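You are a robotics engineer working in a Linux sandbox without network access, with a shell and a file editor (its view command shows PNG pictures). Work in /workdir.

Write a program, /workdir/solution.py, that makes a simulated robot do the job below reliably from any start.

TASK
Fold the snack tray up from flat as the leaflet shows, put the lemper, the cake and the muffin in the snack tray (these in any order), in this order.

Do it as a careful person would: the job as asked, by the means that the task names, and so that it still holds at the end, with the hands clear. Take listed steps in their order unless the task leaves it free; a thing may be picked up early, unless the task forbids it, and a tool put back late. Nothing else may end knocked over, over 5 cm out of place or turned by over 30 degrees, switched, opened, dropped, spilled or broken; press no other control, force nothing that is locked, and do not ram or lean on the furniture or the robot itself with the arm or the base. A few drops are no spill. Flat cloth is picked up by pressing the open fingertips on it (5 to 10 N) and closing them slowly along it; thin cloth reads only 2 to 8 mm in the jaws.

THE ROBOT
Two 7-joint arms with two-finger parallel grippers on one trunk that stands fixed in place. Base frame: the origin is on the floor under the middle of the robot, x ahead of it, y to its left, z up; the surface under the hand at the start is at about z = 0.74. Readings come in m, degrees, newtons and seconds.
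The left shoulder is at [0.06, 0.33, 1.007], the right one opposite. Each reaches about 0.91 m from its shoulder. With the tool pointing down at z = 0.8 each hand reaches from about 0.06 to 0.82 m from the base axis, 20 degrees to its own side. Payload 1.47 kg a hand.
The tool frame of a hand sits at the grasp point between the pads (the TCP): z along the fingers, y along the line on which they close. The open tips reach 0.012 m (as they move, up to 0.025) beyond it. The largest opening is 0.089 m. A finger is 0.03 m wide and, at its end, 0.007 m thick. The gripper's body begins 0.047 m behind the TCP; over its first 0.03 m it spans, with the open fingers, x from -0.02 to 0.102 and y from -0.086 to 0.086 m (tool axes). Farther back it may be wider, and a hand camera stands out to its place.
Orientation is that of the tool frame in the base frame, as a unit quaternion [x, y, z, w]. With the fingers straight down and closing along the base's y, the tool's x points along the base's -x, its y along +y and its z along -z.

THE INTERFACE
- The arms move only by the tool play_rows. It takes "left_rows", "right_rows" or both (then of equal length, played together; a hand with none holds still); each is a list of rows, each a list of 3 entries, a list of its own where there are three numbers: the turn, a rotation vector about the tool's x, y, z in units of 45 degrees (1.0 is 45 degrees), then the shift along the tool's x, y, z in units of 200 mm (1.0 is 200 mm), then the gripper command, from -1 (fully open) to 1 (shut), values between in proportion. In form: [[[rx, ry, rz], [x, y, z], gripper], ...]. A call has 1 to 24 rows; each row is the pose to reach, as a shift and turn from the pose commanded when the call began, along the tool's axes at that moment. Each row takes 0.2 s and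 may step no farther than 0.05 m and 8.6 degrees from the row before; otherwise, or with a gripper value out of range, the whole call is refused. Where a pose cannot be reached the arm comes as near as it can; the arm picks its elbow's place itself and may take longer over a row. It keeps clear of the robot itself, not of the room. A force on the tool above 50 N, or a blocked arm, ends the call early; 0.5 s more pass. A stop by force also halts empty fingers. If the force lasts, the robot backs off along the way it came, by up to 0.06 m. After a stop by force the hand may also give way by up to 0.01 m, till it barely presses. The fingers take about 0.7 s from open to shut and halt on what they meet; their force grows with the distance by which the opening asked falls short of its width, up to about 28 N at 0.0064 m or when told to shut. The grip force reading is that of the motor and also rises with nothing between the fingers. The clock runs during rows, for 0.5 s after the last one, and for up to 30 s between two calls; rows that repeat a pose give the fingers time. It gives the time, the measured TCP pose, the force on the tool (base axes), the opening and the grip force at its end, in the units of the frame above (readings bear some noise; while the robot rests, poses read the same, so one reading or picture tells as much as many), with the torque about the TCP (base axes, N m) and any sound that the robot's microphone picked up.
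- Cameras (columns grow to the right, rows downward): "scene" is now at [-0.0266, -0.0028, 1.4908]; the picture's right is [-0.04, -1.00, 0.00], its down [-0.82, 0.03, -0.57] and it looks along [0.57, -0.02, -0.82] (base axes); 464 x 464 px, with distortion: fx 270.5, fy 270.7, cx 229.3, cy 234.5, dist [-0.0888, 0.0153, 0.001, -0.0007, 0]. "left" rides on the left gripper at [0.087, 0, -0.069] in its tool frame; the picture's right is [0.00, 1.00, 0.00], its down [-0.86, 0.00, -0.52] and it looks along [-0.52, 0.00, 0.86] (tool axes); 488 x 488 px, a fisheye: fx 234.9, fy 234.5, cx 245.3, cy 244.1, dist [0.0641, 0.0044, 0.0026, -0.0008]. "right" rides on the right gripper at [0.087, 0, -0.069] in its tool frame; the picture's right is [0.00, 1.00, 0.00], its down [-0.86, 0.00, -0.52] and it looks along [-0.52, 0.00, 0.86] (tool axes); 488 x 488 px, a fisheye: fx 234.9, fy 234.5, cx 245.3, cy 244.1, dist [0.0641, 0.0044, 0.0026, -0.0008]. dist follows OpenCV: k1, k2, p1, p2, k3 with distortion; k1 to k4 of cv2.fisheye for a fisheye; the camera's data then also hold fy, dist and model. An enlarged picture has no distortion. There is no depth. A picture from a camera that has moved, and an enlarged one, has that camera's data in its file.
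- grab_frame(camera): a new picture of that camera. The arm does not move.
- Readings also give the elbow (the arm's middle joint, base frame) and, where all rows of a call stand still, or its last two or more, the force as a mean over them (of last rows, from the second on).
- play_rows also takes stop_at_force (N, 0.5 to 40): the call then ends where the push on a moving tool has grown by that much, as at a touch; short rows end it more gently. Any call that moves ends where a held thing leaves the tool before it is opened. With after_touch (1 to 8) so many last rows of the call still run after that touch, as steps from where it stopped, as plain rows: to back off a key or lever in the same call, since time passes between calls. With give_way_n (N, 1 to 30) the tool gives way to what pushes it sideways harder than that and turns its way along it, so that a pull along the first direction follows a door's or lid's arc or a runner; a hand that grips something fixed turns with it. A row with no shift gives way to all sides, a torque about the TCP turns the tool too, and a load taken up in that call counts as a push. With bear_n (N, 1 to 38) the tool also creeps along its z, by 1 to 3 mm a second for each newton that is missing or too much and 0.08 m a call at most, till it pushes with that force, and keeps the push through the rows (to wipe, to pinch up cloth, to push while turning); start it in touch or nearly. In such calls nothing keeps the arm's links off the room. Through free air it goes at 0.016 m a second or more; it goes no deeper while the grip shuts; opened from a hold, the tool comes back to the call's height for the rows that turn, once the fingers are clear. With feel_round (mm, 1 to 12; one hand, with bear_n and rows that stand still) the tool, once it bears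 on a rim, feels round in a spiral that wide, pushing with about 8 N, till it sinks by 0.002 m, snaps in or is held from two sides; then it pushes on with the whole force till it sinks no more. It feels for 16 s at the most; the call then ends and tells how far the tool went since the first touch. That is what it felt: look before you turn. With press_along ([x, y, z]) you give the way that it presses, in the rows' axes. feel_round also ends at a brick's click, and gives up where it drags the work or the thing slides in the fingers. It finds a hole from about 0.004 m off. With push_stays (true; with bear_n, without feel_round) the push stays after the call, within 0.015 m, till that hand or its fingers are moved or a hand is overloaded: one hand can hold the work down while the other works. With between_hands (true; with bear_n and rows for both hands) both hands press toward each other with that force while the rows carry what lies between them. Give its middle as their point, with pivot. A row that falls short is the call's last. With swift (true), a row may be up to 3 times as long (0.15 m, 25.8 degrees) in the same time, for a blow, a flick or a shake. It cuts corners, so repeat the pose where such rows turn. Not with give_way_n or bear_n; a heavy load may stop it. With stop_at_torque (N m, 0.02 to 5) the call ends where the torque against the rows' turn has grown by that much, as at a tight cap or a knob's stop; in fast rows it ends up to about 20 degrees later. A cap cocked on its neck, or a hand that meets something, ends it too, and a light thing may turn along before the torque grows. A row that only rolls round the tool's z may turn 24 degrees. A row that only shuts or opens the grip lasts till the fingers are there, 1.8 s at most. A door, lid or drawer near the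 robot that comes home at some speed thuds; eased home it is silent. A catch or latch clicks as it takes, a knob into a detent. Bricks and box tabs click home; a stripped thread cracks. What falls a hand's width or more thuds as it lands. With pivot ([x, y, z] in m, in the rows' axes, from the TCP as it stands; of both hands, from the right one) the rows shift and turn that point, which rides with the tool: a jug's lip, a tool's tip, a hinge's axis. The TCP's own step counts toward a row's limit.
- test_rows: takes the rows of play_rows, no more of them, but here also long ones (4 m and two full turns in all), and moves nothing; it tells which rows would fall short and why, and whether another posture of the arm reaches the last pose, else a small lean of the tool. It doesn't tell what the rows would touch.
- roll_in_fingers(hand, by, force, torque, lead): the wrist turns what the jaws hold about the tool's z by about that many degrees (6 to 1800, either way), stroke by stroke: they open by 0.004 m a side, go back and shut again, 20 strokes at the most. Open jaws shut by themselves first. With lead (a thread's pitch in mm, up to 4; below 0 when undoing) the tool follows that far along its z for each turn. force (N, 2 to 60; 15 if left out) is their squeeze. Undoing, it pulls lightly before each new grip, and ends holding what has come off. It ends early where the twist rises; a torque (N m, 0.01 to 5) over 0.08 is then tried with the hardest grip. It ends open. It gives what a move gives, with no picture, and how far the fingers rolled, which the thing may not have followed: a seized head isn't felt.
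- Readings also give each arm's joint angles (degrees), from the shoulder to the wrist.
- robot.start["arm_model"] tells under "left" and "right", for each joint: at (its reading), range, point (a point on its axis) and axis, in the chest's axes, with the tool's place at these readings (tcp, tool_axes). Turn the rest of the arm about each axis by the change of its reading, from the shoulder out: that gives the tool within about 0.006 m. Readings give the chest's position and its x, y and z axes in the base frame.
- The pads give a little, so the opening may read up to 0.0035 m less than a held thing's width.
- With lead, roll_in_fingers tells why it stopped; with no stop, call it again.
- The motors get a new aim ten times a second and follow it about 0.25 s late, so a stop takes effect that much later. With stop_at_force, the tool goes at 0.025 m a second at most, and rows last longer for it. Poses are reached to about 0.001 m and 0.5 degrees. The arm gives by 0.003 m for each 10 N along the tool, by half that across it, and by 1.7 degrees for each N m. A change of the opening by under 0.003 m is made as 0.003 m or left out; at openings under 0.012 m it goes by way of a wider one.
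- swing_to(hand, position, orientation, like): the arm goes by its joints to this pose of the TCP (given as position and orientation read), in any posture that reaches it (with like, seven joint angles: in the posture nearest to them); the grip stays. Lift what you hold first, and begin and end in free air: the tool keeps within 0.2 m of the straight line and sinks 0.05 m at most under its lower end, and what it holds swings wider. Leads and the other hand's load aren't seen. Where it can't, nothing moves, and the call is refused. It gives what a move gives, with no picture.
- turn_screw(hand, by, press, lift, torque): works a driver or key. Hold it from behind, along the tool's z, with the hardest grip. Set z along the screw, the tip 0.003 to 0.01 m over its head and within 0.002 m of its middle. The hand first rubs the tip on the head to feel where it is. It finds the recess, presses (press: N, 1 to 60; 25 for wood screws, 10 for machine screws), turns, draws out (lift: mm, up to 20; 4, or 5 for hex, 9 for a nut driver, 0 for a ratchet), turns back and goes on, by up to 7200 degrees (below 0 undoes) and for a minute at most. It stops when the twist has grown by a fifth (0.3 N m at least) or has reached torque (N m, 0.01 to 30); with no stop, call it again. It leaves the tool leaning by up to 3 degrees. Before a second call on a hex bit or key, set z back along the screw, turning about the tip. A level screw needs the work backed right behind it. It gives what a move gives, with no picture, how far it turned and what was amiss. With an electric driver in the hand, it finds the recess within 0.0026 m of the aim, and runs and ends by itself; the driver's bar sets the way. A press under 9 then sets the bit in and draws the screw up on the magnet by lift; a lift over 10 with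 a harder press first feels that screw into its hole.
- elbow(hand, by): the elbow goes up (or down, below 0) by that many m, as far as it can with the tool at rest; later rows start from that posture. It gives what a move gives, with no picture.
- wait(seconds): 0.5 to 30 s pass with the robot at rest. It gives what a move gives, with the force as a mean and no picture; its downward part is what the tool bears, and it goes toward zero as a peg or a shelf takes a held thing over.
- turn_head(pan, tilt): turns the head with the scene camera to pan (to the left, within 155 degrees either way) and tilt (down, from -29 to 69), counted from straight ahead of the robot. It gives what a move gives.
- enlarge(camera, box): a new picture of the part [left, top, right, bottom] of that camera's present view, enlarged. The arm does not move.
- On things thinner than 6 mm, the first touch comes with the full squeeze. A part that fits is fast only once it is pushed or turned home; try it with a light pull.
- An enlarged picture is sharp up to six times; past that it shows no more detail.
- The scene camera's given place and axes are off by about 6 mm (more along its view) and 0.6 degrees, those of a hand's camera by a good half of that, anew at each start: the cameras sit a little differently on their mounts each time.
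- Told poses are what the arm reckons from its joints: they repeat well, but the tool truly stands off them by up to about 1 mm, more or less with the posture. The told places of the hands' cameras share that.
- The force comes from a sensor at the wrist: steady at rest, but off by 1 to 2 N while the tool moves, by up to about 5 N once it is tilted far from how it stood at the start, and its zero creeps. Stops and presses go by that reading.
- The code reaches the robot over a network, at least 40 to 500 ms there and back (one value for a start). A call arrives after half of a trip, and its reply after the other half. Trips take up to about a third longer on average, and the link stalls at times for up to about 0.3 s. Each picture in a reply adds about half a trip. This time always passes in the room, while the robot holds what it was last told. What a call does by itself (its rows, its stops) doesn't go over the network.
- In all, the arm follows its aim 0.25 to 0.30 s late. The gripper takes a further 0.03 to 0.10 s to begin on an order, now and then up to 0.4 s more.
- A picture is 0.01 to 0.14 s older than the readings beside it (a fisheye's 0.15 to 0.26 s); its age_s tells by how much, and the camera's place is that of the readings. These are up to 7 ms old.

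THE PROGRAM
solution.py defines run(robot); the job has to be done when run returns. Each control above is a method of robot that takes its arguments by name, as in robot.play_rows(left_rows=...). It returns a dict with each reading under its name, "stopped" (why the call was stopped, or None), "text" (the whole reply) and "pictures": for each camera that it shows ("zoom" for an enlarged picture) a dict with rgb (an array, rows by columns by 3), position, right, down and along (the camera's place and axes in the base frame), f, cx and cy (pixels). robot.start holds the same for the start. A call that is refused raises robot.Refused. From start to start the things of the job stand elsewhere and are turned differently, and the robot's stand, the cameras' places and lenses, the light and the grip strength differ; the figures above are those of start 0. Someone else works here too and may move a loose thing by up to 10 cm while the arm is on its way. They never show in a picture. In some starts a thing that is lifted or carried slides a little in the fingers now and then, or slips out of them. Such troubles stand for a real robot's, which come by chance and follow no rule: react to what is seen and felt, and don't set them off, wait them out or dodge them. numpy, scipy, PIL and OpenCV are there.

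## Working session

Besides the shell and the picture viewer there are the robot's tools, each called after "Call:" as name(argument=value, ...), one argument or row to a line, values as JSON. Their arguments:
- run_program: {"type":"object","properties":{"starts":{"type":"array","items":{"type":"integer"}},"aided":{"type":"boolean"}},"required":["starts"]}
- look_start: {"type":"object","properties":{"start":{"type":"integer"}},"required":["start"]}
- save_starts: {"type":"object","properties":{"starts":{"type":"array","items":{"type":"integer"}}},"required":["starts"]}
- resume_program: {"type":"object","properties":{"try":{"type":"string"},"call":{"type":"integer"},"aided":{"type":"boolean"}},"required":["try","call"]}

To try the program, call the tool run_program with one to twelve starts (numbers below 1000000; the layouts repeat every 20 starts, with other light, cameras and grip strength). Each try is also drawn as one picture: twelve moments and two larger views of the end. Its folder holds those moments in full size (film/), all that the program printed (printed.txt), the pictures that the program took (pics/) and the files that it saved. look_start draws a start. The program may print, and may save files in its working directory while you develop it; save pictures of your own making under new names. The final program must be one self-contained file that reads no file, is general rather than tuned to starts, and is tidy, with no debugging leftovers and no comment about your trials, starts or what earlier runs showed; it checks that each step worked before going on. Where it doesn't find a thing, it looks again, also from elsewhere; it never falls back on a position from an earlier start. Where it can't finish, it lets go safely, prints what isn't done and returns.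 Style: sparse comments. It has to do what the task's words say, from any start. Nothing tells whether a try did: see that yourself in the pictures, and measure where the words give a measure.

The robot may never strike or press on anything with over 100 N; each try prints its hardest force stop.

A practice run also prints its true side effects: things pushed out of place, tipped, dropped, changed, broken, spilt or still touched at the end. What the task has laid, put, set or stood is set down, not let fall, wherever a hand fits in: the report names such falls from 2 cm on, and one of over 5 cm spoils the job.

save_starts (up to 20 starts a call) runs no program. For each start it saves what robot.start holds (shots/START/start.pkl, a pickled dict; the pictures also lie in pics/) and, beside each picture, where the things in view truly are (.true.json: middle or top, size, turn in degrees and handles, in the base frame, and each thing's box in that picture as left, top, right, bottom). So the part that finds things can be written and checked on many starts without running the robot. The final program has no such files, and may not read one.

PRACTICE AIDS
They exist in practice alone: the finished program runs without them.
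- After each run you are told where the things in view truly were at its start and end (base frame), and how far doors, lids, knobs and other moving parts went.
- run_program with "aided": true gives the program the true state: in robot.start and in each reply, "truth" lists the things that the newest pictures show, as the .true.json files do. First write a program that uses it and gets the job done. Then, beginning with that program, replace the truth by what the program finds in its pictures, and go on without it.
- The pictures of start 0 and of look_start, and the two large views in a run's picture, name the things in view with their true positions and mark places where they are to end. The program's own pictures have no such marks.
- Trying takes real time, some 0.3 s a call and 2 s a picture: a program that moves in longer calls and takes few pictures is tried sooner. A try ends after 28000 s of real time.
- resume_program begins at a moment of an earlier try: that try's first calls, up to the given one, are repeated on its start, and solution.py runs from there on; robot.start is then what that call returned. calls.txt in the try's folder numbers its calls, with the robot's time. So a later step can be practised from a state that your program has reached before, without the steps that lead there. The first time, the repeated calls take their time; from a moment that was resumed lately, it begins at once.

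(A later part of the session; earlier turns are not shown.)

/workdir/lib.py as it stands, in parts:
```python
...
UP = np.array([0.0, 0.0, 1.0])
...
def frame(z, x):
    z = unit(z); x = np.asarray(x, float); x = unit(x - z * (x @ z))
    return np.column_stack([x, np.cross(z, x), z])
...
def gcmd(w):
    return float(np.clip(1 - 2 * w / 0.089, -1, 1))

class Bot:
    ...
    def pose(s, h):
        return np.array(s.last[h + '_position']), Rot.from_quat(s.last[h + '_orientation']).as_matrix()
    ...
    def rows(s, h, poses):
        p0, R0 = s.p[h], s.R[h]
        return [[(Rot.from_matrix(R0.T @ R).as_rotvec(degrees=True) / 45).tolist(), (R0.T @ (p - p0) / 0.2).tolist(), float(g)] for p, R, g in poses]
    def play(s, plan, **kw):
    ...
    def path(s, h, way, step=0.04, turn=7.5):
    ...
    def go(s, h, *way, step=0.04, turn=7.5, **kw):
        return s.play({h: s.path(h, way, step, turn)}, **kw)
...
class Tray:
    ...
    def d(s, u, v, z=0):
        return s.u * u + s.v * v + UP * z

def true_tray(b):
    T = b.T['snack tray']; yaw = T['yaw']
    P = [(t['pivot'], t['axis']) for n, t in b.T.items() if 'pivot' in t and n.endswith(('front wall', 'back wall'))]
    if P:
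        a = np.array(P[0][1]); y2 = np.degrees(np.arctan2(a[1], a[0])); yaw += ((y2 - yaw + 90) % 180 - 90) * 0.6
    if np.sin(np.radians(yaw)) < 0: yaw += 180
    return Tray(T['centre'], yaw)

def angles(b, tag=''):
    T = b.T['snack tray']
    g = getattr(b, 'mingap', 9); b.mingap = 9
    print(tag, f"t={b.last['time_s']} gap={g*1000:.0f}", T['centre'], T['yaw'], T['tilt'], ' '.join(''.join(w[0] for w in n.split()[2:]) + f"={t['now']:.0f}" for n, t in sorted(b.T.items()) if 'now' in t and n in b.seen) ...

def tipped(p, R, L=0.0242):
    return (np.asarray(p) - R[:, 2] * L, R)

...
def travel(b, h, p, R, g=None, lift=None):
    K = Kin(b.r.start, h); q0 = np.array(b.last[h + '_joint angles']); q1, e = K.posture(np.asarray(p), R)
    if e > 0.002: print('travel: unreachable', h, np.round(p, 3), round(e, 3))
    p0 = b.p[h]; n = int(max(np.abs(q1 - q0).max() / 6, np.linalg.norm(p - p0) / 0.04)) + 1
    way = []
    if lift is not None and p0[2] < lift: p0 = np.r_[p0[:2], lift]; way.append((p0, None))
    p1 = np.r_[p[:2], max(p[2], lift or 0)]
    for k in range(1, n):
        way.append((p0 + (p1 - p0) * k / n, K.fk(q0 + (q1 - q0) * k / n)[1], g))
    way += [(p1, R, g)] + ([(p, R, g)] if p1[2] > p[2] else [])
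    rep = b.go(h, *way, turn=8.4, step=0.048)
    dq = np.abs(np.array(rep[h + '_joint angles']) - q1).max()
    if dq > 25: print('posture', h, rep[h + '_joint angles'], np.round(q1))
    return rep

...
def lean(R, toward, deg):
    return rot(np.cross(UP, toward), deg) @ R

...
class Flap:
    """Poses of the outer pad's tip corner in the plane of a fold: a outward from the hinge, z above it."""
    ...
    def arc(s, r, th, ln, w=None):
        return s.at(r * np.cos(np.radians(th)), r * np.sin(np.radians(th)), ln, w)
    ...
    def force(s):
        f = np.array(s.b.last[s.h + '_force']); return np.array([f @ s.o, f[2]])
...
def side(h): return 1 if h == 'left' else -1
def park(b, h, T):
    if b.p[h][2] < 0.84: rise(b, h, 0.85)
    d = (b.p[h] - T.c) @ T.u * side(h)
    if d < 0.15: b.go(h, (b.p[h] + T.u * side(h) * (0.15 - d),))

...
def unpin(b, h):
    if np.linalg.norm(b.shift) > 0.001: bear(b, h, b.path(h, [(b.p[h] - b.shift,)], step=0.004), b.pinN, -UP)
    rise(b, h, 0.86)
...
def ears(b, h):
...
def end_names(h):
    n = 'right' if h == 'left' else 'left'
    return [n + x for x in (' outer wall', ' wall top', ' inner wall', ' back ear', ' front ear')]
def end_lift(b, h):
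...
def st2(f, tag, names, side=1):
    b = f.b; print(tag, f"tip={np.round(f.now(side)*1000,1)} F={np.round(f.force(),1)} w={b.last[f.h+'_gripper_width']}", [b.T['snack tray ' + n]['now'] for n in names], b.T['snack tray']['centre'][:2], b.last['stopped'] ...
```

Call:
run_program(
  starts=[18],
  aided=true,
)

```text
start 18: the program ran to its end; ended at 231 s after 105 calls; force stops 1, the hardest at 50 N; side effects: st box is still touched; picture: runs/029_start18/film.png
truly, at the start (base frame, m): snack tray middle [0.427, 0.116, 0.741], turned 94.0 degrees; lemper middle [0.517, -0.145, 0.766], turned -60.0 degrees; snack tray inside top [0.423, 0.115, 0.743], turned 94.0 degrees; cake middle [0.558, -0.211, 0.765], turned -145.0 degrees; muffin middle [0.599, -0.276, 0.767], turned -148.0 degrees; snack tray front wall middle [0.507, 0.121, 0.741], turned to -0.0 degrees (shut 90.0, open 0.0); snack tray back wall middle [0.347, 0.11, 0.741], turned to -0.0 degrees (shut 90.0, open 0.0); snack tray right outer wall middle [0.418, 0.238, 0.741], turned to 0.0 degrees (shut 90.0, open 0.0); snack tray right front ear middle [0.498, 0.24, 0.741], turned to 0.0 degrees (shut 90.0, open 0.0); snack tray right wall top middle [0.416, 0.265, 0.741], turned to -0.0 degrees (shut 90.0, open 0.0); snack tray right back ear middle [0.339, 0.229, 0.741], turned to -0.0 degrees (shut 90.0, open 0.0); snack tray left outer wall middle [0.436, -0.007, 0.741], turned to 0.0 degrees (shut 90.0, open 0.0); snack tray left front ear middle [0.514, 0.002, 0.741], turned to -0.0 degrees (shut 90.0, open 0.0); snack tray right inner wall middle [0.414, 0.292, 0.741], turned to -0.0 degrees (shut 90.0, open 0.0); snack tray left back ear middle [0.356,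 -0.009, 0.741], turned to 0.0 degrees (shut 90.0, open 0.0); snack tray left wall top middle [0.438, -0.034, 0.741], turned to -0.0 degrees (shut 90.0, open 0.0)
truly, at the end (base frame, m): snack tray middle [0.459, 0.118, 0.741], turned 76.0 degrees; lemper middle [0.517, -0.145, 0.766], turned -60.0 degrees; snack tray inside top [0.455, 0.119, 0.743], turned 76.0 degrees; cake middle [0.558, -0.211, 0.765], turned -145.0 degrees; muffin middle [0.599, -0.276, 0.767], turned -148.0 degrees; snack tray left inner wall middle [0.416, -0.052, 0.749], turned to 12.4 degrees (shut 90.0, open 0.0); snack tray left wall top middle [0.423, -0.027, 0.742], turned to 3.0 degrees (shut 90.0, open 0.0); snack tray right outer wall middle [0.489, 0.237, 0.742], turned to 0.0 degrees (shut 90.0, open 0.0); snack tray back wall middle [0.402, 0.133, 0.766], turned to 84.0 degrees (shut 90.0, open 0.0); snack tray front wall middle [0.517, 0.104, 0.766], turned to 84.0 degrees (shut 90.0, open 0.0); snack tray left outer wall middle [0.429, 0.0, 0.742], turned to 0.6 degrees (shut 90.0, open 0.0); snack tray right back ear middle [0.425, 0.249, 0.763], turned to -14.6 degrees (shut 90.0, open 0.0); snack tray right front ear middle [0.559, 0.211, 0.762], turned to -39.8 degrees (shut 90.0, open 0.0); snack tray right wall top middle [0.496, 0.264, 0.742], turned to -0.0 degrees (shut 90.0, open 0.0); snack tray left back ear middle [0.4, 0.029, 0.767], turned to 75.7 degrees (shut 90.0, open 0.0); snack tray left front ear middle [0.469, 0.012, 0.767], turned to 75.3 degrees (shut 90.0, open 0.0)
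truly, parts that move: snack tray front wall turns from 90 (shut) to 0 (open) degrees: -0 at the start, -0 to 161.2 on the way, 84 at the end; snack tray back wall turns from 90 (shut) to 0 (open) degrees: -0 at the start, -0 to 161.6 on the way, 84 at the end; snack tray right outer wall turns from 90 (shut) to 0 (open) degrees: 0 at the start, 0 to 0 on the way, 0 at the end; snack tray right front ear turns from 90 (shut) to 0 (open) degrees: 0 at the start, -78.9 to 0 on the way, -39.8 at the end; snack tray right wall top turns from 90 (shut) to 0 (open) degrees: -0 at the start, -0 to -0 on the way, -0 at the end; snack tray right back ear turns from 90 (shut) to 0 (open) degrees: -0 at the start, -78.9 to -0 on the way, -14.6 at the end; snack tray left outer wall turns from 90 (shut) to 0 (open) degrees: 0 at the start, 0 to 0.6 on the way, 0.6 at the end; snack tray left front ear turns from 90 (shut) to 0 (open) degrees: -0 at the start, -78.9 to 148.7 on the way, 75.3 at the end
4.0 0 H [-9.7, -2.6, 33.5] 
carry lat=1.0 tip=[45.1 14.9] F=[16.2 -0.6] w=0.0381 [17.8] [0.429, 0.117, 0.741] 94.0 0 H [-9.6, -2.6, 33.3] 
carry lat=-0.2 tip=[43.2 19.9] F=[15.7  1.4] w=0.0381 [23.8] [0.429, 0.117, 0.741] 94.0 0 H [-9.7, -2.7, 33.5] 
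carried tip=[26.5 39.6] F=[13.1 10.5] w=0.0371 [54.0] [0.429, 0.117, 0.741] 94.0 0 H [-9.4, -2.4, 33.2] 
rel tip=[47.4 18.4] F=[0.  0.5] w=0.0347 [24.0] [0.429, 0.117, 0.741] 94.0 0 H [-9.1, -2.3, 33.0] 
gap 0.0009757524295376759
over tip=[-30.8  27. ] F=[6.8 7.8] w=0.0 [138.6, -6.6, -6.6] [0.429, 0.117] 
bear 16 tip=[-33.9  22.9] F=[ 5.2 13.9] w=0.0 [145.5, -24.3, -24.3] [0.429, 0.117] 
bear 24 tip=[-38.2  15.4] F=[ 4.1 17.6] w=0.0 [158.9, -69.0, -69.0] [0.429, 0.117] 
bear 28 tip=[-38.8  13.7] F=[ 2.2 27.4] w=0.0 [161.2, -78.9, -78.9] [0.429, 0.117] 
released tip=[13.2 63.9] F=[0.2 0.3] w=0.0 [90.4, -39.9, -39.9] [0.429, 0.117] 
 t=134.7 gap=10 [0.428, 0.116, 0.741] 94.0 0 bw=91 fw=90 lbe=-42 lfe=-40 low=0 lwt=-0 rbe=-42 rfe=-40 riw=-0 row=0 rwt=-0
posture right [63.5, 27.1, -20.5, 120.9, 56.4, 30.8, 83.5] [ 35.  25.   9. 123.  37.  22.  96.]
   STOPPED stopped in row 12 (left hand): the force on the tool passed its limit at 50 N (the readings are from after the stop); the commanded pose is now the measured one
right back ear -14.6 [0.5, 0.1, 0.6]
 t=161.8 gap=52 [0.453, 0.112, 0.741] 76.0 0 bw=91 fw=90 lbe=-42 lfe=-40 liw=-0 low=0 lwt=-0 rbe=-15 riw=-0 row=0 rwt=-0
right front ear -39.8 [0.2, 0.0, 0.8]
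 t=172.7 gap=52 [0.453, 0.112, 0.741] 76.0 0 bw=91 fw=90 lbe=-42 lfe=-40 liw=-0 low=0 lwt=-0 rbe=-15 riw=-0 row=0 rwt=-0
left back ear 150.5 [0.3, -1.0, -0.2]
 t=198.7 gap=50 [0.459, 0.117, 0.741] 76.0 0 bw=84 fw=90 lbe=76 lfe=-40 liw=-0 low=0 lwt=-0 rbe=-15 rfe=-40 row=0 rwt=-0
left front ear 148.7 [-0.9, -0.1, 0.0]
 t=208.9 gap=50 [0.459, 0.118, 0.741] 76.0 0 bw=84 fw=84 lbe=76 lfe=75 liw=-0 low=0 lwt=-0 rbe=-15 rfe=-40 row=0 rwt=-0
press tip=[49.  -0.4] F=[8.1 4. ] w=0.0315 [0.0, -0.0, -0.0, 75.7, 75.3] [0.459, 0.118, 0.741] 76.0 0 H [-1.1, -2.8, 28.1] 
carried tip=[29.3 38.4] F=[6.1 4.3] w=0.0311 [-0.0, 17.2, 35.5, 75.7, 75.3] [0.459, 0.118] 
rel tip=[58.5 28. ] F=[-0.5 -0.4] w=0.0301 [0.6, 3.0, 12.4, 75.7, 75.3] [0.459, 0.118, 0.741] 76.0 0 H [-1.6, -1.8, 28.6] 
hook tip=[107.8   5.4] F=[-0.7 -0.3] w=0.0301 [0.6, 3.0, 12.4, 75.7, 75.3] [0.459, 0.118, 0.741] 76.0 0 H [-1.4, -1.9, 28.5] 
 t=230.7 gap=113 [0.459, 0.118, 0.741] 76.0 0 bw=84 fw=84 lbe=76 lfe=75 liw=12 low=1 lwt=3 rbe=-15 rfe=-40 row=0 rwt=-0
```

```bash
cd /workdir; head -32 runs/029_start18/printed.txt | cut -c1-170; tail -3 runs/029_start18/calls.txt
```

```text
carry lat=-0.5 tip=[47.3 -0.5] F=[15.4  2.8] w=0.0385 [-0.0] [0.428, 0.115, 0.741] 94.0 0 H [8.7, 1.0, 31.1] 
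carry lat=-2.2 tip=[47.   0.8] F=[15.2 -0.5] w=0.0385 [1.5] [0.428, 0.115, 0.741] 94.0 0 H [8.5, 1.1, 31.1] 
carry lat=0.6 tip=[46.8  3.4] F=[15.9 -0.8] w=0.0385 [4.3] [0.428, 0.115, 0.741] 94.0 0 H [8.7, 1.1, 31.3] 
carry lat=-0.8 tip=[46.5  7.9] F=[15.6 -1.1] w=0.0385 [10.2] [0.428, 0.115, 0.741] 94.0 0 H [8.5, 1.0, 31.5] 
carry lat=0.9 tip=[45.3 11.4] F=[16.7 -1.5] w=0.0388 [14.3] [0.428, 0.115, 0.741] 94.0 0 H [8.8, 1.0, 31.1] 
carried tip=[29.4 36.5] F=[13.1  8.3] w=0.0381 [50.2] [0.428, 0.115, 0.741] 94.0 0 H [8.5, 1.4, 31.6] 
rel tip=[51.  26.1] F=[-0.2 -0.2] w=0.0353 [21.5] [0.428, 0.115, 0.741] 94.0 0 H [8.2, 1.1, 31.7] 
gap 0.00399357771417249
over tip=[-33.3  25. ] F=[8.7 8.9] w=0.0 [141.7, -13.0, -13.0] [0.428, 0.115] 
bear 16 tip=[-36.7  20.4] F=[10.2 11.2] w=0.0 [150.0, -39.3, -39.3] [0.428, 0.115] 
bear 24 tip=[-40.   13.3] F=[15.1 23.3] w=0.0 [161.3, -78.9, -78.9] [0.428, 0.115] 
bear 28 tip=[-40.2  13.1] F=[17.3 28.5] w=0.0 [161.6, -78.9, -78.9] [0.428, 0.115] 
released tip=[17.1 66.8] F=[-0.4  0.1] w=0.0 [91.4, -41.5, -41.5] [0.428, 0.115] 
 t=67.2 gap=8 [0.428, 0.115, 0.741] 94.0 0 bw=91 fw=0 lbe=-42 lfe=0 liw=-0 low=0 lwt=-0 rbe=-42 rfe=0 row=0 rwt=-0
carry lat=-0.2 tip=[47.6  4.8] F=[15.4 -0.3] w=0.0381 [5.8] [0.429, 0.117, 0.741] 94.0 0 H [-9.7, -2.7, 33.5] 
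carry lat=-0.3 tip=[46.6  8.2] F=[15.8  0.4] w=0.0381 [9.8] [0.429, 0.117, 0.741] 94.0 0 H [-9.7, -2.7, 33.5] 
carry lat=-0.4 tip=[46.  11.2] F=[16.2 -0.9] w=0.0381 [13.4] [0.429, 0.117, 0.741] 94.0 0 H [-9.7, -2.6, 33.5] 
carry lat=1.0 tip=[45.1 14.9] F=[16.2 -0.6] w=0.0381 [17.8] [0.429, 0.117, 0.741] 94.0 0 H [-9.6, -2.6, 33.3] 
carry lat=-0.2 tip=[43.2 19.9] F=[15.7  1.4] w=0.0381 [23.8] [0.429, 0.117, 0.741] 94.0 0 H [-9.7, -2.7, 33.5] 
carried tip=[26.5 39.6] F=[13.1 10.5] w=0.0371 [54.0] [0.429, 0.117, 0.741] 94.0 0 H [-9.4, -2.4, 33.2] 
rel tip=[47.4 18.4] F=[0.  0.5] w=0.0347 [24.0] [0.429, 0.117, 0.741] 94.0 0 H [-9.1, -2.3, 33.0] 
gap 0.0009757524295376759
over tip=[-30.8  27. ] F=[6.8 7.8] w=0.0 [138.6, -6.6, -6.6] [0.429, 0.117] 
bear 16 tip=[-33.9  22.9] F=[ 5.2 13.9] w=0.0 [145.5, -24.3, -24.3] [0.429, 0.117] 
bear 24 tip=[-38.2  15.4] F=[ 4.1 17.6] w=0.0 [158.9, -69.0, -69.0] [0.429, 0.117] 
bear 28 tip=[-38.8  13.7] F=[ 2.2 27.4] w=0.0 [161.2, -78.9, -78.9] [0.429, 0.117] 
released tip=[13.2 63.9] F=[0.2 0.3] w=0.0 [90.4, -39.9, -39.9] [0.429, 0.117] 
 t=134.7 gap=10 [0.428, 0.116, 0.741] 94.0 0 bw=91 fw=90 lbe=-42 lfe=-40 low=0 lwt=-0 rbe=-42 rfe=-40 riw=-0 row=0 rwt=-0
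posture right [63.5, 27.1, -20.5, 120.9, 56.4, 30.8, 83.5] [ 35.  25.   9. 123.  37.  22.  96.]
   STOPPED stopped in row 12 (left hand): the force on the tool passed its limit at 50 N (the readings are from after the stop); the commanded pose is now the measured on
right back ear -14.6 [0.5, 0.1, 0.6]
 t=161.8 gap=52 [0.453, 0.112, 0.741] 76.0 0 bw=91 fw=90 lbe=-42 lfe=-40 liw=-0 low=0 lwt=-0 rbe=-15 riw=-0 row=0 rwt=-0
103 227.1 s play_rows
104 229.5 s play_rows
105 230.7 s play_rows
```

```bash
cd /workdir; awk '$2>130 && $2<175' runs/029_start18/calls.txt
```

```text
61 131.1 s play_rows
62 132.1 s play_rows
63 133.3 s play_rows
64 134.7 s play_rows
65 140.2 s play_rows
66 144.9 s play_rows
67 146.1 s play_rows
68 147.9 s play_rows
69 149.5 s play_rows
70 150.7 s play_rows
71 154.0 s play_rows
72 159.4 s play_rows
73 161.8 s play_rows
74 165.0 s play_rows
75 170.2 s play_rows
76 172.7 s play_rows
77 173.9 s play_rows
78 174.7 s play_rows
```

```bash
cd /workdir; cat > e.py <<'E'
def run(robot):
    b = Bot(robot); h='left'; s=1; b.g['right']=1.0; b.g[h]=1.0
    T = true_tray(b); m = T.u * side(h); R = frame(-UP, m); name='right back ear'
    at = lambda a, c, z=12: tipped(T(0, s * (56.5 - c) / 1000, z / 1000) + m * (94.5 + a) / 1000, R) + (1.0,)
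    def pr():
        p,Rr=b.pose(h); d=p+Rr[:,2]*0.0242-T.c
        print(b.last['time_s'], f"a={d@m*1000-94.5:.1f} c={56.5-s*d@T.v*1000:.1f} z={d[2]*1000:.1f}", b.last['left_force'], b.last['left_joint angles'], [b.T['snack tray '+n]['now'] for n in (name,'back wall','right outer wall')], b.T['snack tray']['centre'], b.last['stopped'])
    pr(); robot.grab_frame(camera='left')
    for w in [(35,-39),(42, -20), (45,-12),(48, -5), (48,0),(48,4),(48, 10), (35, 24)]:
        b.go(h, at(*w), step=0.008); pr()
        if w==(48,-5): robot.grab_frame(camera='left')
        if b.last['stopped']: break
    robot.grab_frame(camera='left')
E
cat lib.py e.py > solution.py
```

```text
(no output)
```

Call:
resume_program(
  try="029_start18",
  call=71,
  aided=true,
)

```text
start 18: the program ran to its end; ended at 163 s after 11 calls; force stops 1, the hardest at 50 N; side effects: st box is still touched; st box right back ear is still touched; picture: runs/030_start18/film.png
truly, at the start (base frame, m): snack tray middle [0.427, 0.116, 0.741], turned 94.0 degrees; lemper middle [0.517, -0.145, 0.766], turned -60.0 degrees; snack tray inside top [0.423, 0.115, 0.743], turned 94.0 degrees; cake middle [0.558, -0.211, 0.765], turned -145.0 degrees; muffin middle [0.599, -0.276, 0.767], turned -148.0 degrees; snack tray front wall middle [0.507, 0.121, 0.741], turned to -0.0 degrees (shut 90.0, open 0.0); snack tray back wall middle [0.347, 0.11, 0.741], turned to -0.0 degrees (shut 90.0, open 0.0); snack tray right outer wall middle [0.418, 0.238, 0.741], turned to 0.0 degrees (shut 90.0, open 0.0); snack tray right front ear middle [0.498, 0.24, 0.741], turned to 0.0 degrees (shut 90.0, open 0.0); snack tray right wall top middle [0.416, 0.265, 0.741], turned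 to -0.0 degrees (shut 90.0, open 0.0); snack tray right back ear middle [0.339, 0.229, 0.741], turned to -0.0 degrees (shut 90.0, open 0.0); snack tray left outer wall middle [0.436, -0.007, 0.741], turned to 0.0 degrees (shut 90.0, open 0.0); snack tray left front ear middle [0.514, 0.002, 0.741], turned to -0.0 degrees (shut 90.0, open 0.0); snack tray right inner wall middle [0.414, 0.292, 0.741], turned to -0.0 degrees (shut 90.0, open 0.0); snack tray left back ear middle [0.356, -0.009, 0.741], turned to 0.0 degrees (shut 90.0, open 0.0); snack tray left wall top middle [0.438, -0.034, 0.741], turned to -0.0 degrees (shut 90.0, open 0.0)
truly, at the end (base frame, m): snack tray middle [0.445, 0.116, 0.741], turned 82.0 degrees; snack tray inside top [0.441, 0.116, 0.743], turned 82.0 degrees; snack tray right back ear middle [0.403, 0.242, 0.764], turned to -9.6 degrees (shut 90.0, open 0.0); snack tray left outer wall middle [0.427, -0.005, 0.742], turned to 0.0 degrees (shut 90.0, open 0.0); snack tray back wall middle [0.39, 0.124, 0.766], turned to 91.3 degrees (shut 90.0, open 0.0); snack tray right outer wall middle [0.463, 0.237, 0.742], turned to 0.0 degrees (shut 90.0, open 0.0); snack tray front wall middle [0.501, 0.108, 0.766], turned to 90.3 degrees (shut 90.0, open 0.0); snack tray left back ear middle [0.357, 0.014, 0.765], turned to -41.5 degrees (shut 90.0, open 0.0); snack tray right wall top middle [0.466, 0.264, 0.742], turned to -0.0 degrees (shut 90.0, open 0.0); snack tray left front ear middle [0.5, -0.007, 0.764], turned to -39.9 degrees (shut 90.0, open 0.0); snack tray left wall top middle [0.423, -0.032, 0.742], turned to -0.0 degrees (shut 90.0, open 0.0); snack tray right inner wall middle [0.47, 0.291, 0.742], turned to -0.0 degrees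 (shut 90.0, open 0.0); snack tray left inner wall middle [0.42, -0.059, 0.742], turned to -0.0 degrees (shut 90.0, open 0.0); snack tray right front ear middle [0.533, 0.218, 0.764], turned to -39.9 degrees (shut 90.0, open 0.0); cake board middle [0.558, -0.211, 0.744], turned -148.0 degrees; tray leaflet middle [0.723, 0.221, 0.873], turned -103.0 degrees
truly, parts that move: snack tray front wall turns from 90 (shut) to 0 (open) degrees: -0 at the start, -0 to 161.2 on the way, 90.3 at the end; snack tray back wall turns from 90 (shut) to 0 (open) degrees: -0 at the start, -0 to 161.6 on the way, 91.3 at the end; snack tray right outer wall turns from 90 (shut) to 0 (open) degrees: 0 at the start, 0 to 0 on the way, 0 at the end; snack tray right front ear turns from 90 (shut) to 0 (open) degrees: 0 at the start, -78.9 to 0 on the way, -39.9 at the end; snack tray right wall top turns from 90 (shut) to 0 (open) degrees: -0 at the start, -0 to -0 on the way, -0 at the end; snack tray right back ear turns from 90 (shut) to 0 (open) degrees: -0 at the start, -78.9 to -0 on the way, -9.6 at the end; snack tray left outer wall turns from 90 (shut) to 0 (open) degrees: 0 at the start, 0 to 0 on the way, 0 at the end; snack tray left front ear turns from 90 (shut) to 0 (open) degrees: -0 at the start, -78.9 to -0 on the way, -39.9 at the end
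154.0 a=28.9 c=-66.2 z=0.9 [0.2, -0.3, 0.8] [25.7, -11.6, -3.9, 170.2, -1.8, 23.0, 116.9] [-41.5, 91.3, 0.0] [0.43, 0.117, 0.741] stopped in row 12 (left hand): the force on the tool passed its limit at 50 N (the readings are from after the stop); the commanded pose is now the measured one
156.3 a=34.6 c=-39.4 z=12.5 [0.0, 0.1, 0.4] [23.7, -11.4, -5.5, 167.3, -2.4, 24.0, 114.4] [-31.5, 91.3, 0.0] [0.43, 0.117, 0.741] None
157.5 a=41.9 c=-20.6 z=12.5 [-0.2, -0.1, 0.8] [22.6, -8.6, -7.1, 164.4, -2.2, 24.1, 111.6] [-14.9, 91.3, 0.0] [0.432, 0.118, 0.741] None
158.4 a=45.3 c=-12.5 z=12.6 [-0.1, 0.0, 0.6] [22.2, -7.4, -7.7, 163.1, -2.1, 24.2, 110.4] [-11.3, 91.3, 0.0] [0.433, 0.118, 0.741] None
159.2 a=48.1 c=-5.6 z=12.8 [0.1, 0.0, 0.4] [21.8, -6.4, -8.2, 162.1, -1.9, 24.3, 109.3] [-8.8, 91.3, 0.0] [0.435, 0.118, 0.741] None
160.1 a=47.7 c=-0.8 z=12.4 [0.0, 0.0, 0.5] [21.8, -5.5, -8.3, 161.1, -1.7, 24.4, 109.0] [-6.8, 91.3, 0.0] [0.436, 0.118, 0.741] None
160.9 a=48.3 c=3.2 z=12.8 [-0.1, -0.3, 0.8] [21.7, -4.9, -8.5, 160.4, -1.4, 24.4, 108.5] [-6.4, 91.3, 0.0] [0.437, 0.118, 0.741] None
161.7 a=47.9 c=9.3 z=12.6 [-0.5, -0.1, 0.9] [21.6, -3.9, -8.6, 159.3, -1.1, 24.6, 108.0] [-5.8, 91.3, 0.0] [0.439, 0.117, 0.741] None
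162.9 a=34.8 c=23.5 z=12.4 [-0.2, 0.0, 0.4] [22.4, -1.0, -7.7, 156.1, -0.3, 24.6, 109.0] [-8.8, 91.3, 0.0] [0.445, 0.116, 0.741] None
```

```bash
cd /workdir; python - <<'E'
s=open('lib.py').read()
s=s.replace('''    way += [(p1, R, g)] + ([(p, R, g)] if p1[2] > p[2] else [])
    rep = b.go(h, *way, turn=8.4, step=0.048)
''','''    rows = b.path(h, way + [(p1, R, g)], 0.048, 8.4); g = rows[-1][2]; left = p1[2] - p[2]
    while left > 1e-4:
        left = max(0, left - np.clip(left * 0.4, 0.006, 0.03)); rows.append((p + UP * left, R, g))
    rep = b.play({h: rows})
''')
s+='''
def clamp_crease(f, names):
    b, h = f.b, f.h
    b.go(h, *[f.arc(0.088, a, 15) for a in np.linspace(8, 60, 9)], f.arc(0.084, 75, 8), f.at(0.002, 0.075, 0), f.at(0.0015, 0.0505, 0), step=0.01); st2(f, 'upright', names)
    b.go(h, f.at(0.0015, 0.0505, 0, 0.02), f.at(0.0015, 0.0505, 0, 0.012)); f.w = 0.0
    b.play({h: [f.at(0, 0.0505, 0)] * 3}); st2(f, 'clamped', names)
    def pose(A, ln):
        R = lean(f.F, f.o, ln); B = f.H + (f.o * np.cos(np.radians(A)) + UP * np.sin(np.radians(A))) * 0.048
        return (B - R[:, 2] * (0.0025 + 0.0242), R, 1.0)
    for A, ln in ((70, 0), (50, 0), (30, 0), (10, 0), (5, -10), (5, -20)):
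        b.go(h, pose(A, ln), step=0.004, turn=3); st2(f, f'crease {A} {ln}', names)
    return pose
'''
open('lib.py','w').write(s)
E
cat > e.py <<'E'
def run(robot):
    b = Bot(robot); b.g['left']=b.g['right']=1.0
    ears(b, 'left'); park(b, 'left', true_tray(b)); unpin(b, 'right')
    ears(b, 'right')
    f = end_lift(b, 'right'); angles(b)
    names = end_names('right')
    clamp_crease(f, names); robot.grab_frame(camera='right'); angles(b)
E
cat lib.py e.py > solution.py
```

```text
(no output)
```

Call:
resume_program(
  try="029_start18",
  call=64,
  aided=true,
)

```text
start 18: the program ran to its end; ended at 255 s after 53 calls; force stops 0; side effects: st box is still touched; st box left inner is still touched; picture: runs/031_start18/film.png
truly, at the start (base frame, m): snack tray middle [0.427, 0.116, 0.741], turned 94.0 degrees; lemper middle [0.517, -0.145, 0.766], turned -60.0 degrees; snack tray inside top [0.423, 0.115, 0.743], turned 94.0 degrees; cake middle [0.558, -0.211, 0.765], turned -145.0 degrees; muffin middle [0.599, -0.276, 0.767], turned -148.0 degrees; snack tray front wall middle [0.507, 0.121, 0.741], turned to -0.0 degrees (shut 90.0, open 0.0); snack tray back wall middle [0.347, 0.11, 0.741], turned to -0.0 degrees (shut 90.0, open 0.0); snack tray right outer wall middle [0.418, 0.238, 0.741], turned to 0.0 degrees (shut 90.0, open 0.0); snack tray right front ear middle [0.498, 0.24, 0.741], turned to 0.0 degrees (shut 90.0, open 0.0); snack tray right wall top middle [0.416, 0.265, 0.741], turned to -0.0 degrees (shut 90.0, open 0.0); snack tray right back ear middle [0.339, 0.229, 0.741], turned to -0.0 degrees (shut 90.0, open 0.0); snack tray left outer wall middle [0.436, -0.007, 0.741], turned to 0.0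 degrees (shut 90.0, open 0.0); snack tray left front ear middle [0.514, 0.002, 0.741], turned to -0.0 degrees (shut 90.0, open 0.0); snack tray right inner wall middle [0.414, 0.292, 0.741], turned to -0.0 degrees (shut 90.0, open 0.0); snack tray left back ear middle [0.356, -0.009, 0.741], turned to 0.0 degrees (shut 90.0, open 0.0); snack tray left wall top middle [0.438, -0.034, 0.741], turned to -0.0 degrees (shut 90.0, open 0.0)
truly, at the end (base frame, m): snack tray middle [0.43, 0.118, 0.741], turned 94.0 degrees; lemper middle [0.517, -0.145, 0.766], turned -60.0 degrees; snack tray inside top [0.426, 0.118, 0.743], turned 94.0 degrees; cake middle [0.558, -0.211, 0.765], turned -145.0 degrees; muffin middle [0.599, -0.276, 0.767], turned -148.0 degrees; snack tray left inner wall middle [0.439, -0.009, 0.752], turned to 119.2 degrees (shut 90.0, open 0.0); snack tray left wall top middle [0.44, -0.03, 0.744], turned to 48.0 degrees (shut 90.0, open 0.0); snack tray left outer wall middle [0.438, -0.004, 0.741], turned to -0.0 degrees (shut 90.0, open 0.0); snack tray left front ear middle [0.473, 0.022, 0.768], turned to 80.4 degrees (shut 90.0, open 0.0); snack tray left back ear middle [0.401, 0.017, 0.767], turned to 80.4 degrees (shut 90.0, open 0.0); snack tray right back ear middle [0.387, 0.216, 0.767], turned to 76.1 degrees (shut 90.0, open 0.0); snack tray right front ear middle [0.459, 0.222, 0.768], turned to 74.8 degrees (shut 90.0, open 0.0); snack tray right outer wall middle [0.421, 0.24, 0.742], turned to 0.0 degrees (shut 90.0, open 0.0); snack tray back wall middle [0.37, 0.114, 0.765], turned to 82.1 degrees (shut 90.0, open 0.0); snack tray front wall middle [0.49, 0.122, 0.765], turned to 81.4 degrees (shut 90.0, open 0.0); snack tray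 right wall top middle [0.419, 0.268, 0.742], turned to -0.0 degrees (shut 90.0, open 0.0)
truly, parts that move: snack tray front wall turns from 90 (shut) to 0 (open) degrees: -0 at the start, -0 to 161.2 on the way, 81.4 at the end; snack tray back wall turns from 90 (shut) to 0 (open) degrees: -0 at the start, -0 to 161.6 on the way, 82.1 at the end; snack tray right outer wall turns from 90 (shut) to 0 (open) degrees: 0 at the start, 0 to 0 on the way, 0 at the end; snack tray right front ear turns from 90 (shut) to 0 (open) degrees: 0 at the start, -78.9 to 147.7 on the way, 74.8 at the end; snack tray right wall top turns from 90 (shut) to 0 (open) degrees: -0 at the start, -0 to -0 on the way, -0 at the end; snack tray right back ear turns from 90 (shut) to 0 (open) degrees: -0 at the start, -78.9 to 150.5 on the way, 76.1 at the end; snack tray left outer wall turns from 90 (shut) to 0 (open) degrees: 0 at the start, -0.1 to 42.3 on the way, -0 at the end; snack tray left front ear turns from 90 (shut) to 0 (open) degrees: -0 at the start, -78.9 to 145.1 on the way, 80.4 at the end
posture right [62.6, 26.5, -19.6, 120.7, 55.8, 30.6, 83.8] [ 35.  25.   9. 123.  37.  22.  96.]
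right back ear 150.5 [0.9, 0.4, 0.9]
 t=165.0 gap=52 [0.43, 0.117, 0.741] 94.0 0 bw=84 fw=90 lbe=-42 lfe=-40 low=0 lwt=-0 rbe=76 rfe=-40 riw=-0 row=0 rwt=-0
right front ear 147.7 [-0.4, 0.7, 0.5]
 t=175.9 gap=52 [0.43, 0.117, 0.741] 94.0 0 bw=84 fw=84 lbe=-42 lfe=-40 low=0 lwt=-0 rbe=76 rfe=75 riw=-0 row=0 rwt=-0
left back ear 153.0 [0.6, -0.6, -0.2]
 t=205.2 gap=51 [0.43, 0.117, 0.741] 94.0 0 bw=85 fw=84 lbe=77 lfe=-40 liw=-0 low=0 lwt=-0 rbe=76 rfe=75 row=0 rwt=-0
left front ear 145.1 [-0.6, -1.3, -0.5]
 t=216.1 gap=51 [0.43, 0.117, 0.741] 94.0 0 bw=85 fw=85 lbe=77 lfe=74 liw=-0 low=0 lwt=-0 rbe=76 rfe=75 row=0 rwt=-0
press tip=[48.2 -0.3] F=[9.  3.3] w=0.0315 [0.0, -0.0, -0.0, 77.2, 73.5] [0.43, 0.117, 0.741] 94.0 0 H [-0.2, -2.3, 28.8] 
carried tip=[28.2 38.7] F=[6.3 4.4] w=0.0311 [-0.0, 17.8, 35.8, 77.2, 73.4] [0.43, 0.118] 
rel tip=[58.3 27.3] F=[-0.4 -0.4] w=0.0301 [0.8, 3.7, 12.6, 77.2, 73.4] [0.43, 0.118, 0.741] 94.0 0 H [-1.0, -1.3, 30.3] 
hook tip=[108.2   4.9] F=[-0.  -0.4] w=0.0301 [0.8, 3.7, 12.6, 77.2, 73.4] [0.43, 0.118, 0.741] 94.0 0 H [1.0, -1.5, 26.0] 
 t=238.4 gap=114 [0.43, 0.118, 0.741] 94.0 0 bw=85 fw=85 lbe=77 lfe=73 liw=13 low=1 lwt=4 rbe=76 rfe=75 row=0 rwt=-0
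upright tip=[ 1.6 51.4] F=[0.8 1.9] w=0.0301 [42.0, 56.9, 61.1, 77.9, 75.5] [0.43, 0.118] 
   STOPPED stopped in row 3 (right hand): the held thing left the tool; the commanded pose is now the measured one
clamped tip=[-2.1 54.7] F=[0.6 0.9] w=0.0 [35.1, 60.7, 59.7, 77.2, 73.7] [0.43, 0.118] stopped in row 3 (right hand): the held thing left the tool; the commanded pose is now the measured one
crease 70 0 tip=[16.6 47.5] F=[-0.1  1.4] w=0.0 [18.2, 61.3, 65.1, 77.2, 70.4] [0.43, 0.118] 
crease 50 0 tip=[31.  39.7] F=[-0.   1.7] w=0.0 [12.0, 59.9, 64.4, 77.2, 70.4] [0.43, 0.118] 
crease 30 0 tip=[42.2 26.6] F=[0.5 1.9] w=0.0 [4.0, 60.6, 67.9, 77.2, 70.4] [0.43, 0.118] 
crease 10 0 tip=[46.3 14.3] F=[0.9 6.2] w=0.0 [-0.0, 60.7, 79.7, 77.2, 71.1] [0.43, 0.118] 
crease 5 -10 tip=[46.6 10.3] F=[-0.   7.8] w=0.0 [-0.1, 50.9, 107.6, 78.1, 78.2] [0.43, 0.118] 
crease 5 -20 tip=[46.3  9.7] F=[0.9 7. ] w=0.0 [-0.0, 48.0, 118.7, 80.2, 80.3] [0.43, 0.118] 
 t=254.8 gap=61 [0.43, 0.118, 0.741] 94.0 0 bw=82 fw=81 lbe=80 lfe=80 liw=119 low=-0 lwt=48 rbe=76 rfe=75 row=0 rwt=-0
```

```bash
cd /workdir; awk '$2>214 && $2<243' runs/031_start18/calls.txt | tr '\n' ';'; python - <<'E'
s=open('lib.py').read()
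s=s[:s.index("def clamp_crease")]
s+='''
def end_flap(b, h):
    T = true_tray(b); m = T.u * side(h)
    return Flap(b, h, T(0, 0, 0.0015) + m * 0.0985, m, -T.v, 0.03)
def roll(f, names, rho=22):
    b, h = f.b, f.h
    def P(a, z, ln=0, w=0):
        f.y = 0; return f.at(a / 1000, z / 1000, ln, w / 1000, side=-1)
    pol = lambda r, th, z0=0: (r * np.cos(np.radians(th)), z0 + r * np.sin(np.radians(th)))
    def back(a, z, ln):
        return P(a + 7 * np.cos(np.radians(ln)), z - 7 * np.sin(np.radians(ln)), ln)
    b.go(h, f.at(0.112, 0.03, 15)); b.go(h, back(112, 30, 20)); b.play({h: [back(112, 30, 20)]}); b.go(h, back(108, 7, 20), step=0.01)
    for part in ([(96, 5), (94, 12), (91, 20), (87, 30)], [(81, 40), (75, 50), (49 + rho, 60)], [(49 + rho, 70), (49 + rho, 80), (49 + rho, 90)]):
        b.go(h, *[back(*pol(*q), 20) for q in part], step=0.01); st2(f, 'up', names, -1)
    for th, ln in ((105, 18), (120, 15), (135, 10), (150, 5), (165, 0)):
        b.go(h, back(*pol(rho + 1.5, th, 48), ln), step=0.004); st2(f, f'roll {th}', names, -1)
    a = -rho + 5
    b.go(h, P(a, 52, 0, 12), P(a, 52, 0, 22), P(a, 52, 0, 32)); st2(f, 'open', names, -1)
    for a, z, w in ((a, 47, 32), (a - 2, 42, 30), (a - 2, 36, 22), (a - 2, 26, 21), (a - 1, 16, 20), (-13, 13, 15), (-10, 13, 11), (-8, 13, 8)):
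        b.go(h, P(a, z, 0, w), step=0.004); st2(f, 'down', names, -1)
    return P
'''
open('lib.py','w').write(s)
E
cat > e.py <<'E'
def run(robot):
    b = Bot(robot); b.g['left']=1.0; b.g['right']=gcmd(0.03)
    f = end_flap(b,'right'); names = end_names('right')
    P = roll(f, names); robot.grab_frame(camera='right'); angles(b)
    for w in (5, 0):
        b.play({'right':[P(-3.25-w/2, 13, 0, w)]*3}); st2(f, 'pinch', names, -1)
    for z in (10, 7):
        b.go('right', P(-3.25, z, 0, 0), step=0.001); st2(f, 'push', names, -1)
    b.go('right', P(-13, 9, 0, 20)); st2(f, 'open', names, -1); robot.grab_frame(camera='right'); angles(b)
E
cat lib.py e.py > solution.py
```

```text
96 216.1 s play_rows;97 221.6 s play_rows;98 222.9 s play_rows;99 225.1 s play_rows;100 226.7 s play_rows;101 228.3 s play_rows;102 229.9 s play_rows;103 231.5 s play_rows;104 233.2 s play_rows;105 234.8 s play_rows;106 237.2 s play_rows;107 238.4 s play_rows;
```

Call:
resume_program(
  try="031_start18",
  call=107,
  aided=true,
)

```text
start 18: the program ran to its end; ended at 282 s after 29 calls; force stops 1, the hardest at 50 N; side effects: st box right side is still touched; st box left inner is still touched; picture: runs/032_start18/film.png
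truly, at the start (base frame, m): snack tray middle [0.427, 0.116, 0.741], turned 94.0 degrees; lemper middle [0.517, -0.145, 0.766], turned -60.0 degrees; snack tray inside top [0.423, 0.115, 0.743], turned 94.0 degrees; cake middle [0.558, -0.211, 0.765], turned -145.0 degrees; muffin middle [0.599, -0.276, 0.767], turned -148.0 degrees; snack tray front wall middle [0.507, 0.121, 0.741], turned to -0.0 degrees (shut 90.0, open 0.0); snack tray back wall middle [0.347, 0.11, 0.741], turned to -0.0 degrees (shut 90.0, open 0.0); snack tray right outer wall middle [0.418, 0.238, 0.741], turned to 0.0 degrees (shut 90.0, open 0.0); snack tray right front ear middle [0.498, 0.24, 0.741], turned to 0.0 degrees (shut 90.0, open 0.0); snack tray right wall top middle [0.416, 0.265, 0.741], turned to -0.0 degrees (shut 90.0, open 0.0); snack tray right back ear middle [0.339, 0.229, 0.741], turned to -0.0 degrees (shut 90.0, open 0.0); snack tray left outer wall middle [0.436, -0.007, 0.741], turned to 0.0 degrees (shut 90.0, open 0.0); snack tray left front ear middle [0.514, 0.002, 0.741], turned to -0.0 degrees (shut 90.0, open 0.0); snack tray right inner wall middle [0.414, 0.292, 0.741], turned to -0.0 degrees (shut 90.0, open 0.0); snack tray left back ear middle [0.356, -0.009, 0.741], turned to 0.0 degrees (shut 90.0, open 0.0); snack tray left wall top middle [0.438, -0.034, 0.741], turned to -0.0 degrees (shut 90.0, open 0.0)
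truly, at the end (base frame, m): snack tray middle [0.432, 0.076, 0.741], turned 93.0 degrees; lemper middle [0.517, -0.145, 0.766], turned -60.0 degrees; snack tray inside top [0.428, 0.075, 0.743], turned 93.0 degrees; cake middle [0.558, -0.211, 0.765], turned -145.0 degrees; snack tray left inner wall middle [0.436, -0.008, 0.768], turned to 72.4 degrees (shut 90.0, open 0.0); snack tray right back ear middle [0.392, 0.178, 0.765], turned to 67.4 degrees (shut 90.0, open 0.0); snack tray right front ear middle [0.46, 0.178, 0.764], turned to 74.3 degrees (shut 90.0, open 0.0); snack tray right outer wall middle [0.426, 0.198, 0.742], turned to 0.0 degrees (shut 90.0, open 0.0); snack tray left wall top middle [0.437, -0.021, 0.79], turned to 86.6 degrees (shut 90.0, open 0.0); snack tray left outer wall middle [0.437, -0.023, 0.766], turned to 88.3 degrees (shut 90.0, open 0.0); snack tray left front ear middle [0.468, -0.018, 0.764], turned to 89.4 degrees (shut 90.0, open 0.0); snack tray right wall top middle [0.425, 0.225, 0.742], turned to -0.0 degrees (shut 90.0, open 0.0); snack tray front wall middle [0.488, 0.078, 0.766], turned to 91.5 degrees (shut 90.0, open 0.0); snack tray back wall middle [0.374, 0.073, 0.766], turned to 86.8 degrees (shut 90.0, open 0.0); snack tray right inner wall middle [0.424, 0.252, 0.742], turned to -0.0 degrees (shut 90.0, open 0.0); cake board middle [0.558, -0.211, 0.744], turned -148.0 degrees
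truly, parts that move: snack tray front wall turns from 90 (shut) to 0 (open) degrees: -0 at the start, -0 to 92 on the way, 91.5 at the end; snack tray back wall turns from 90 (shut) to 0 (open) degrees: -0 at the start, -0 to 91.3 on the way, 86.8 at the end; snack tray right outer wall turns from 90 (shut) to 0 (open) degrees: 0 at the start, 0 to 0.2 on the way, 0 at the end; snack tray right front ear turns from 90 (shut) to 0 (open) degrees: 0 at the start, -39.9 to 147.7 on the way, 74.3 at the end; snack tray right wall top turns from 90 (shut) to 0 (open) degrees: -0 at the start, -0 to -0 on the way, -0 at the end; snack tray right back ear turns from 90 (shut) to 0 (open) degrees: -0 at the start, -41.5 to 150.5 on the way, 67.4 at the end; snack tray left outer wall turns from 90 (shut) to 0 (open) degrees: 0 at the start, 0 to 89.2 on the way, 88.3 at the end; snack tray left front ear turns from 90 (shut) to 0 (open) degrees: -0 at the start, -39.9 to 145.1 on the way, 89.4 at the end
[0.43, 0.118] 
up tip=[42. 60.] F=[1.7 0.6] w=0.0 [23.1, 34.7, 50.0, 77.2, 73.4] [0.43, 0.118] 
up tip=[ 6.8 70.1] F=[1. 1.] w=0.0 [52.2, 35.6, 49.4, 81.2, 79.5] [0.43, 0.118] 
roll 105 tip=[ 1.2 70.3] F=[0.4 1. ] w=0.0 [56.5, 36.1, 48.7, 82.4, 80.9] [0.43, 0.118] 
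roll 120 tip=[-4.6 68. ] F=[0.6 1. ] w=0.0 [59.8, 38.5, 50.4, 83.2, 81.9] [0.43, 0.118] 
roll 135 tip=[-9.8 65.4] F=[0.7 1.1] w=0.0 [62.9, 40.8, 52.2, 83.9, 82.8] [0.43, 0.118] 
roll 150 tip=[-12.7  60.7] F=[0.3 1.2] w=0.0 [63.5, 44.7, 56.0, 84.1, 83.0] [0.43, 0.118] 
roll 165 tip=[-15.6  55.8] F=[0.6 1.5] w=0.0 [64.3, 49.4, 58.8, 84.3, 83.2] [0.43, 0.118] 
open tip=[-16.6  54.2] F=[-0.1  1.3] w=0.0315 [63.8, 50.9, 60.9, 84.1, 83.1] [0.43, 0.118] 
down tip=[-17.6  51.1] F=[0.2 4.5] w=0.0315 [64.4, 53.8, 61.4, 84.3, 84.0] [0.43, 0.118] 
down tip=[-19.5  50.7] F=[ 3.1 14.2] w=0.0297 [65.3, 58.3, 56.2, 84.5, 86.8] [0.43, 0.118] 
down tip=[-22.6  49.7] F=[ 3.2 21.1] w=0.0241 [74.8, 82.9, 24.3, 88.5, 106.1] [0.43, 0.118] 
down tip=[-29.4  44.2] F=[-4.1 23.1] w=0.0227 [88.9, 71.4, 38.1, 89.4, 129.4] [0.43, 0.118] 
down tip=[-35.7  41.5] F=[-8.9 32.8] w=0.0245 [89.0, 67.6, 43.7, 89.4, 128.1] [0.43, 0.118] 
down tip=[-32.9  41.9] F=[-6.9 40.6] w=0.0203 [89.0, 66.2, 46.3, 89.4, 126.4] [0.43, 0.118] 
down tip=[-28.8  42.8] F=[-6.3 42.3] w=0.0147 [89.2, 64.7, 48.9, 89.4, 125.3] [0.43, 0.118] 
down tip=[-25.2  43.3] F=[-7.5 42.1] w=0.0077 [88.9, 65.6, 48.9, 89.4, 122.9] [0.43, 0.118] 
 t=263.1 gap=60 [0.43, 0.118, 0.741] 94.0 0 bw=87 fw=92 lbe=89 lfe=123 liw=49 low=89 lwt=66 rbe=76 rfe=75 riw=-0 row=0 rwt=-0
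pinch tip=[-24.8  43.1] F=[-8.2 41.7] w=0.0077 [88.6, 67.4, 47.8, 89.3, 120.9] [0.43, 0.118] 
pinch tip=[-23.1  42. ] F=[-6.6 42. ] w=0.0073 [86.5, 77.0, 41.9, 89.1, 110.3] [0.43, 0.118] 
   STOPPED stopped in row 3 (right hand): the force on the tool passed its limit at 50 N (the readings are from after the stop); the commanded pose is now the measured one
push tip=[-19.9  43.3] F=[-2.3  2. ] w=0.0 [82.5, 76.6, 49.1, 88.6, 89.2] [0.43, 0.118] stopped in row 3 (right hand): the force on the tool passed its limit at 50 N (the readings are from after the stop); the commanded pose is now the measured one
push tip=[-5.4  7.7] F=[-4.2  4.1] w=0.0 [88.6, 89.2, 73.1, 89.3, 89.5] [0.432, 0.092] 
open tip=[-12.4   7.1] F=[-1.8 -0.7] w=0.0196 [88.3, 86.6, 72.5, 89.3, 89.4] [0.432, 0.076] 
 t=282.3 gap=60 [0.432, 0.076, 0.741] 93.0 0 bw=87 fw=92 lbe=89 lfe=89 liw=72 low=88 lwt=87 rbe=67 rfe=74 riw=-0 row=0 rwt=-0
```

```bash
cd /workdir; head -2 runs/032_start18/printed.txt; python - <<'E'
s=open('lib.py').read()
s=s[:s.index("def roll(")]
s+='''def roll(f, names):
    b, h = f.b, f.h
    def P(a, z, ln=0, w=0):
        f.y = 0; return f.at(a / 1000, z / 1000, ln, w / 1000, side=-1)
    def back(r, th, ln, w=0):
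        return P(r * np.cos(np.radians(th)) + 7 * np.cos(np.radians(ln)), r * np.sin(np.radians(th)) - 7 * np.sin(np.radians(ln)), ln, w)
    b.go(h, f.at(0.112, 0.03, 15)); b.go(h, back(116, 15, 20)); b.play({h: [back(116, 15, 20)]}); b.go(h, back(108, 3.7, 20), step=0.01)
    for part in ([(96, 5), (92, 14), (85, 25)], [(76, 38), (68, 52)], [(64, 66)]):
        b.go(h, *[back(*q, 20) for q in part], step=0.008); st2(f, 'up', names, -1)
    b.go(h, *[back(63, 66 + 2 * k, 20 - k, 8 * k) for k in range(1, 7)]); st2(f, 'open', names, -1)
    for th in (90, 100, 110, 118):
        b.go(h, back(63, th, 13, 48), step=0.004); st2(f, f'roll {th}', names, -1)
    for a, z, ln, w in ((-27, 48, 13, 48), (-28, 42, 12, 44), (-28, 40, 10, 31), (-28, 30, 5, 30), (-25, 20, 0, 26.5), (-18, 15, 0, 19.5), (-12, 13, 0, 13.5), (-8.5, 13, 0, 10)):
        b.go(h, P(a, z, ln, w), step=0.004); st2(f, 'down', names, -1)
        if np.linalg.norm(f.force()) > 22: raise RuntimeError('jam')
    return P
'''
open('lib.py','w').write(s)
E
cat lib.py e.py > solution.py
```

```text
up tip=[82.3 42.4] F=[2.3 0.4] w=0.0 [10.2, 16.2, 31.6, 77.2, 73.4] [0.43, 0.118] 
up tip=[42. 60.] F=[1.7 0.6] w=0.0 [23.1, 34.7, 50.0, 77.2, 73.4] [0.43, 0.118] 
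```

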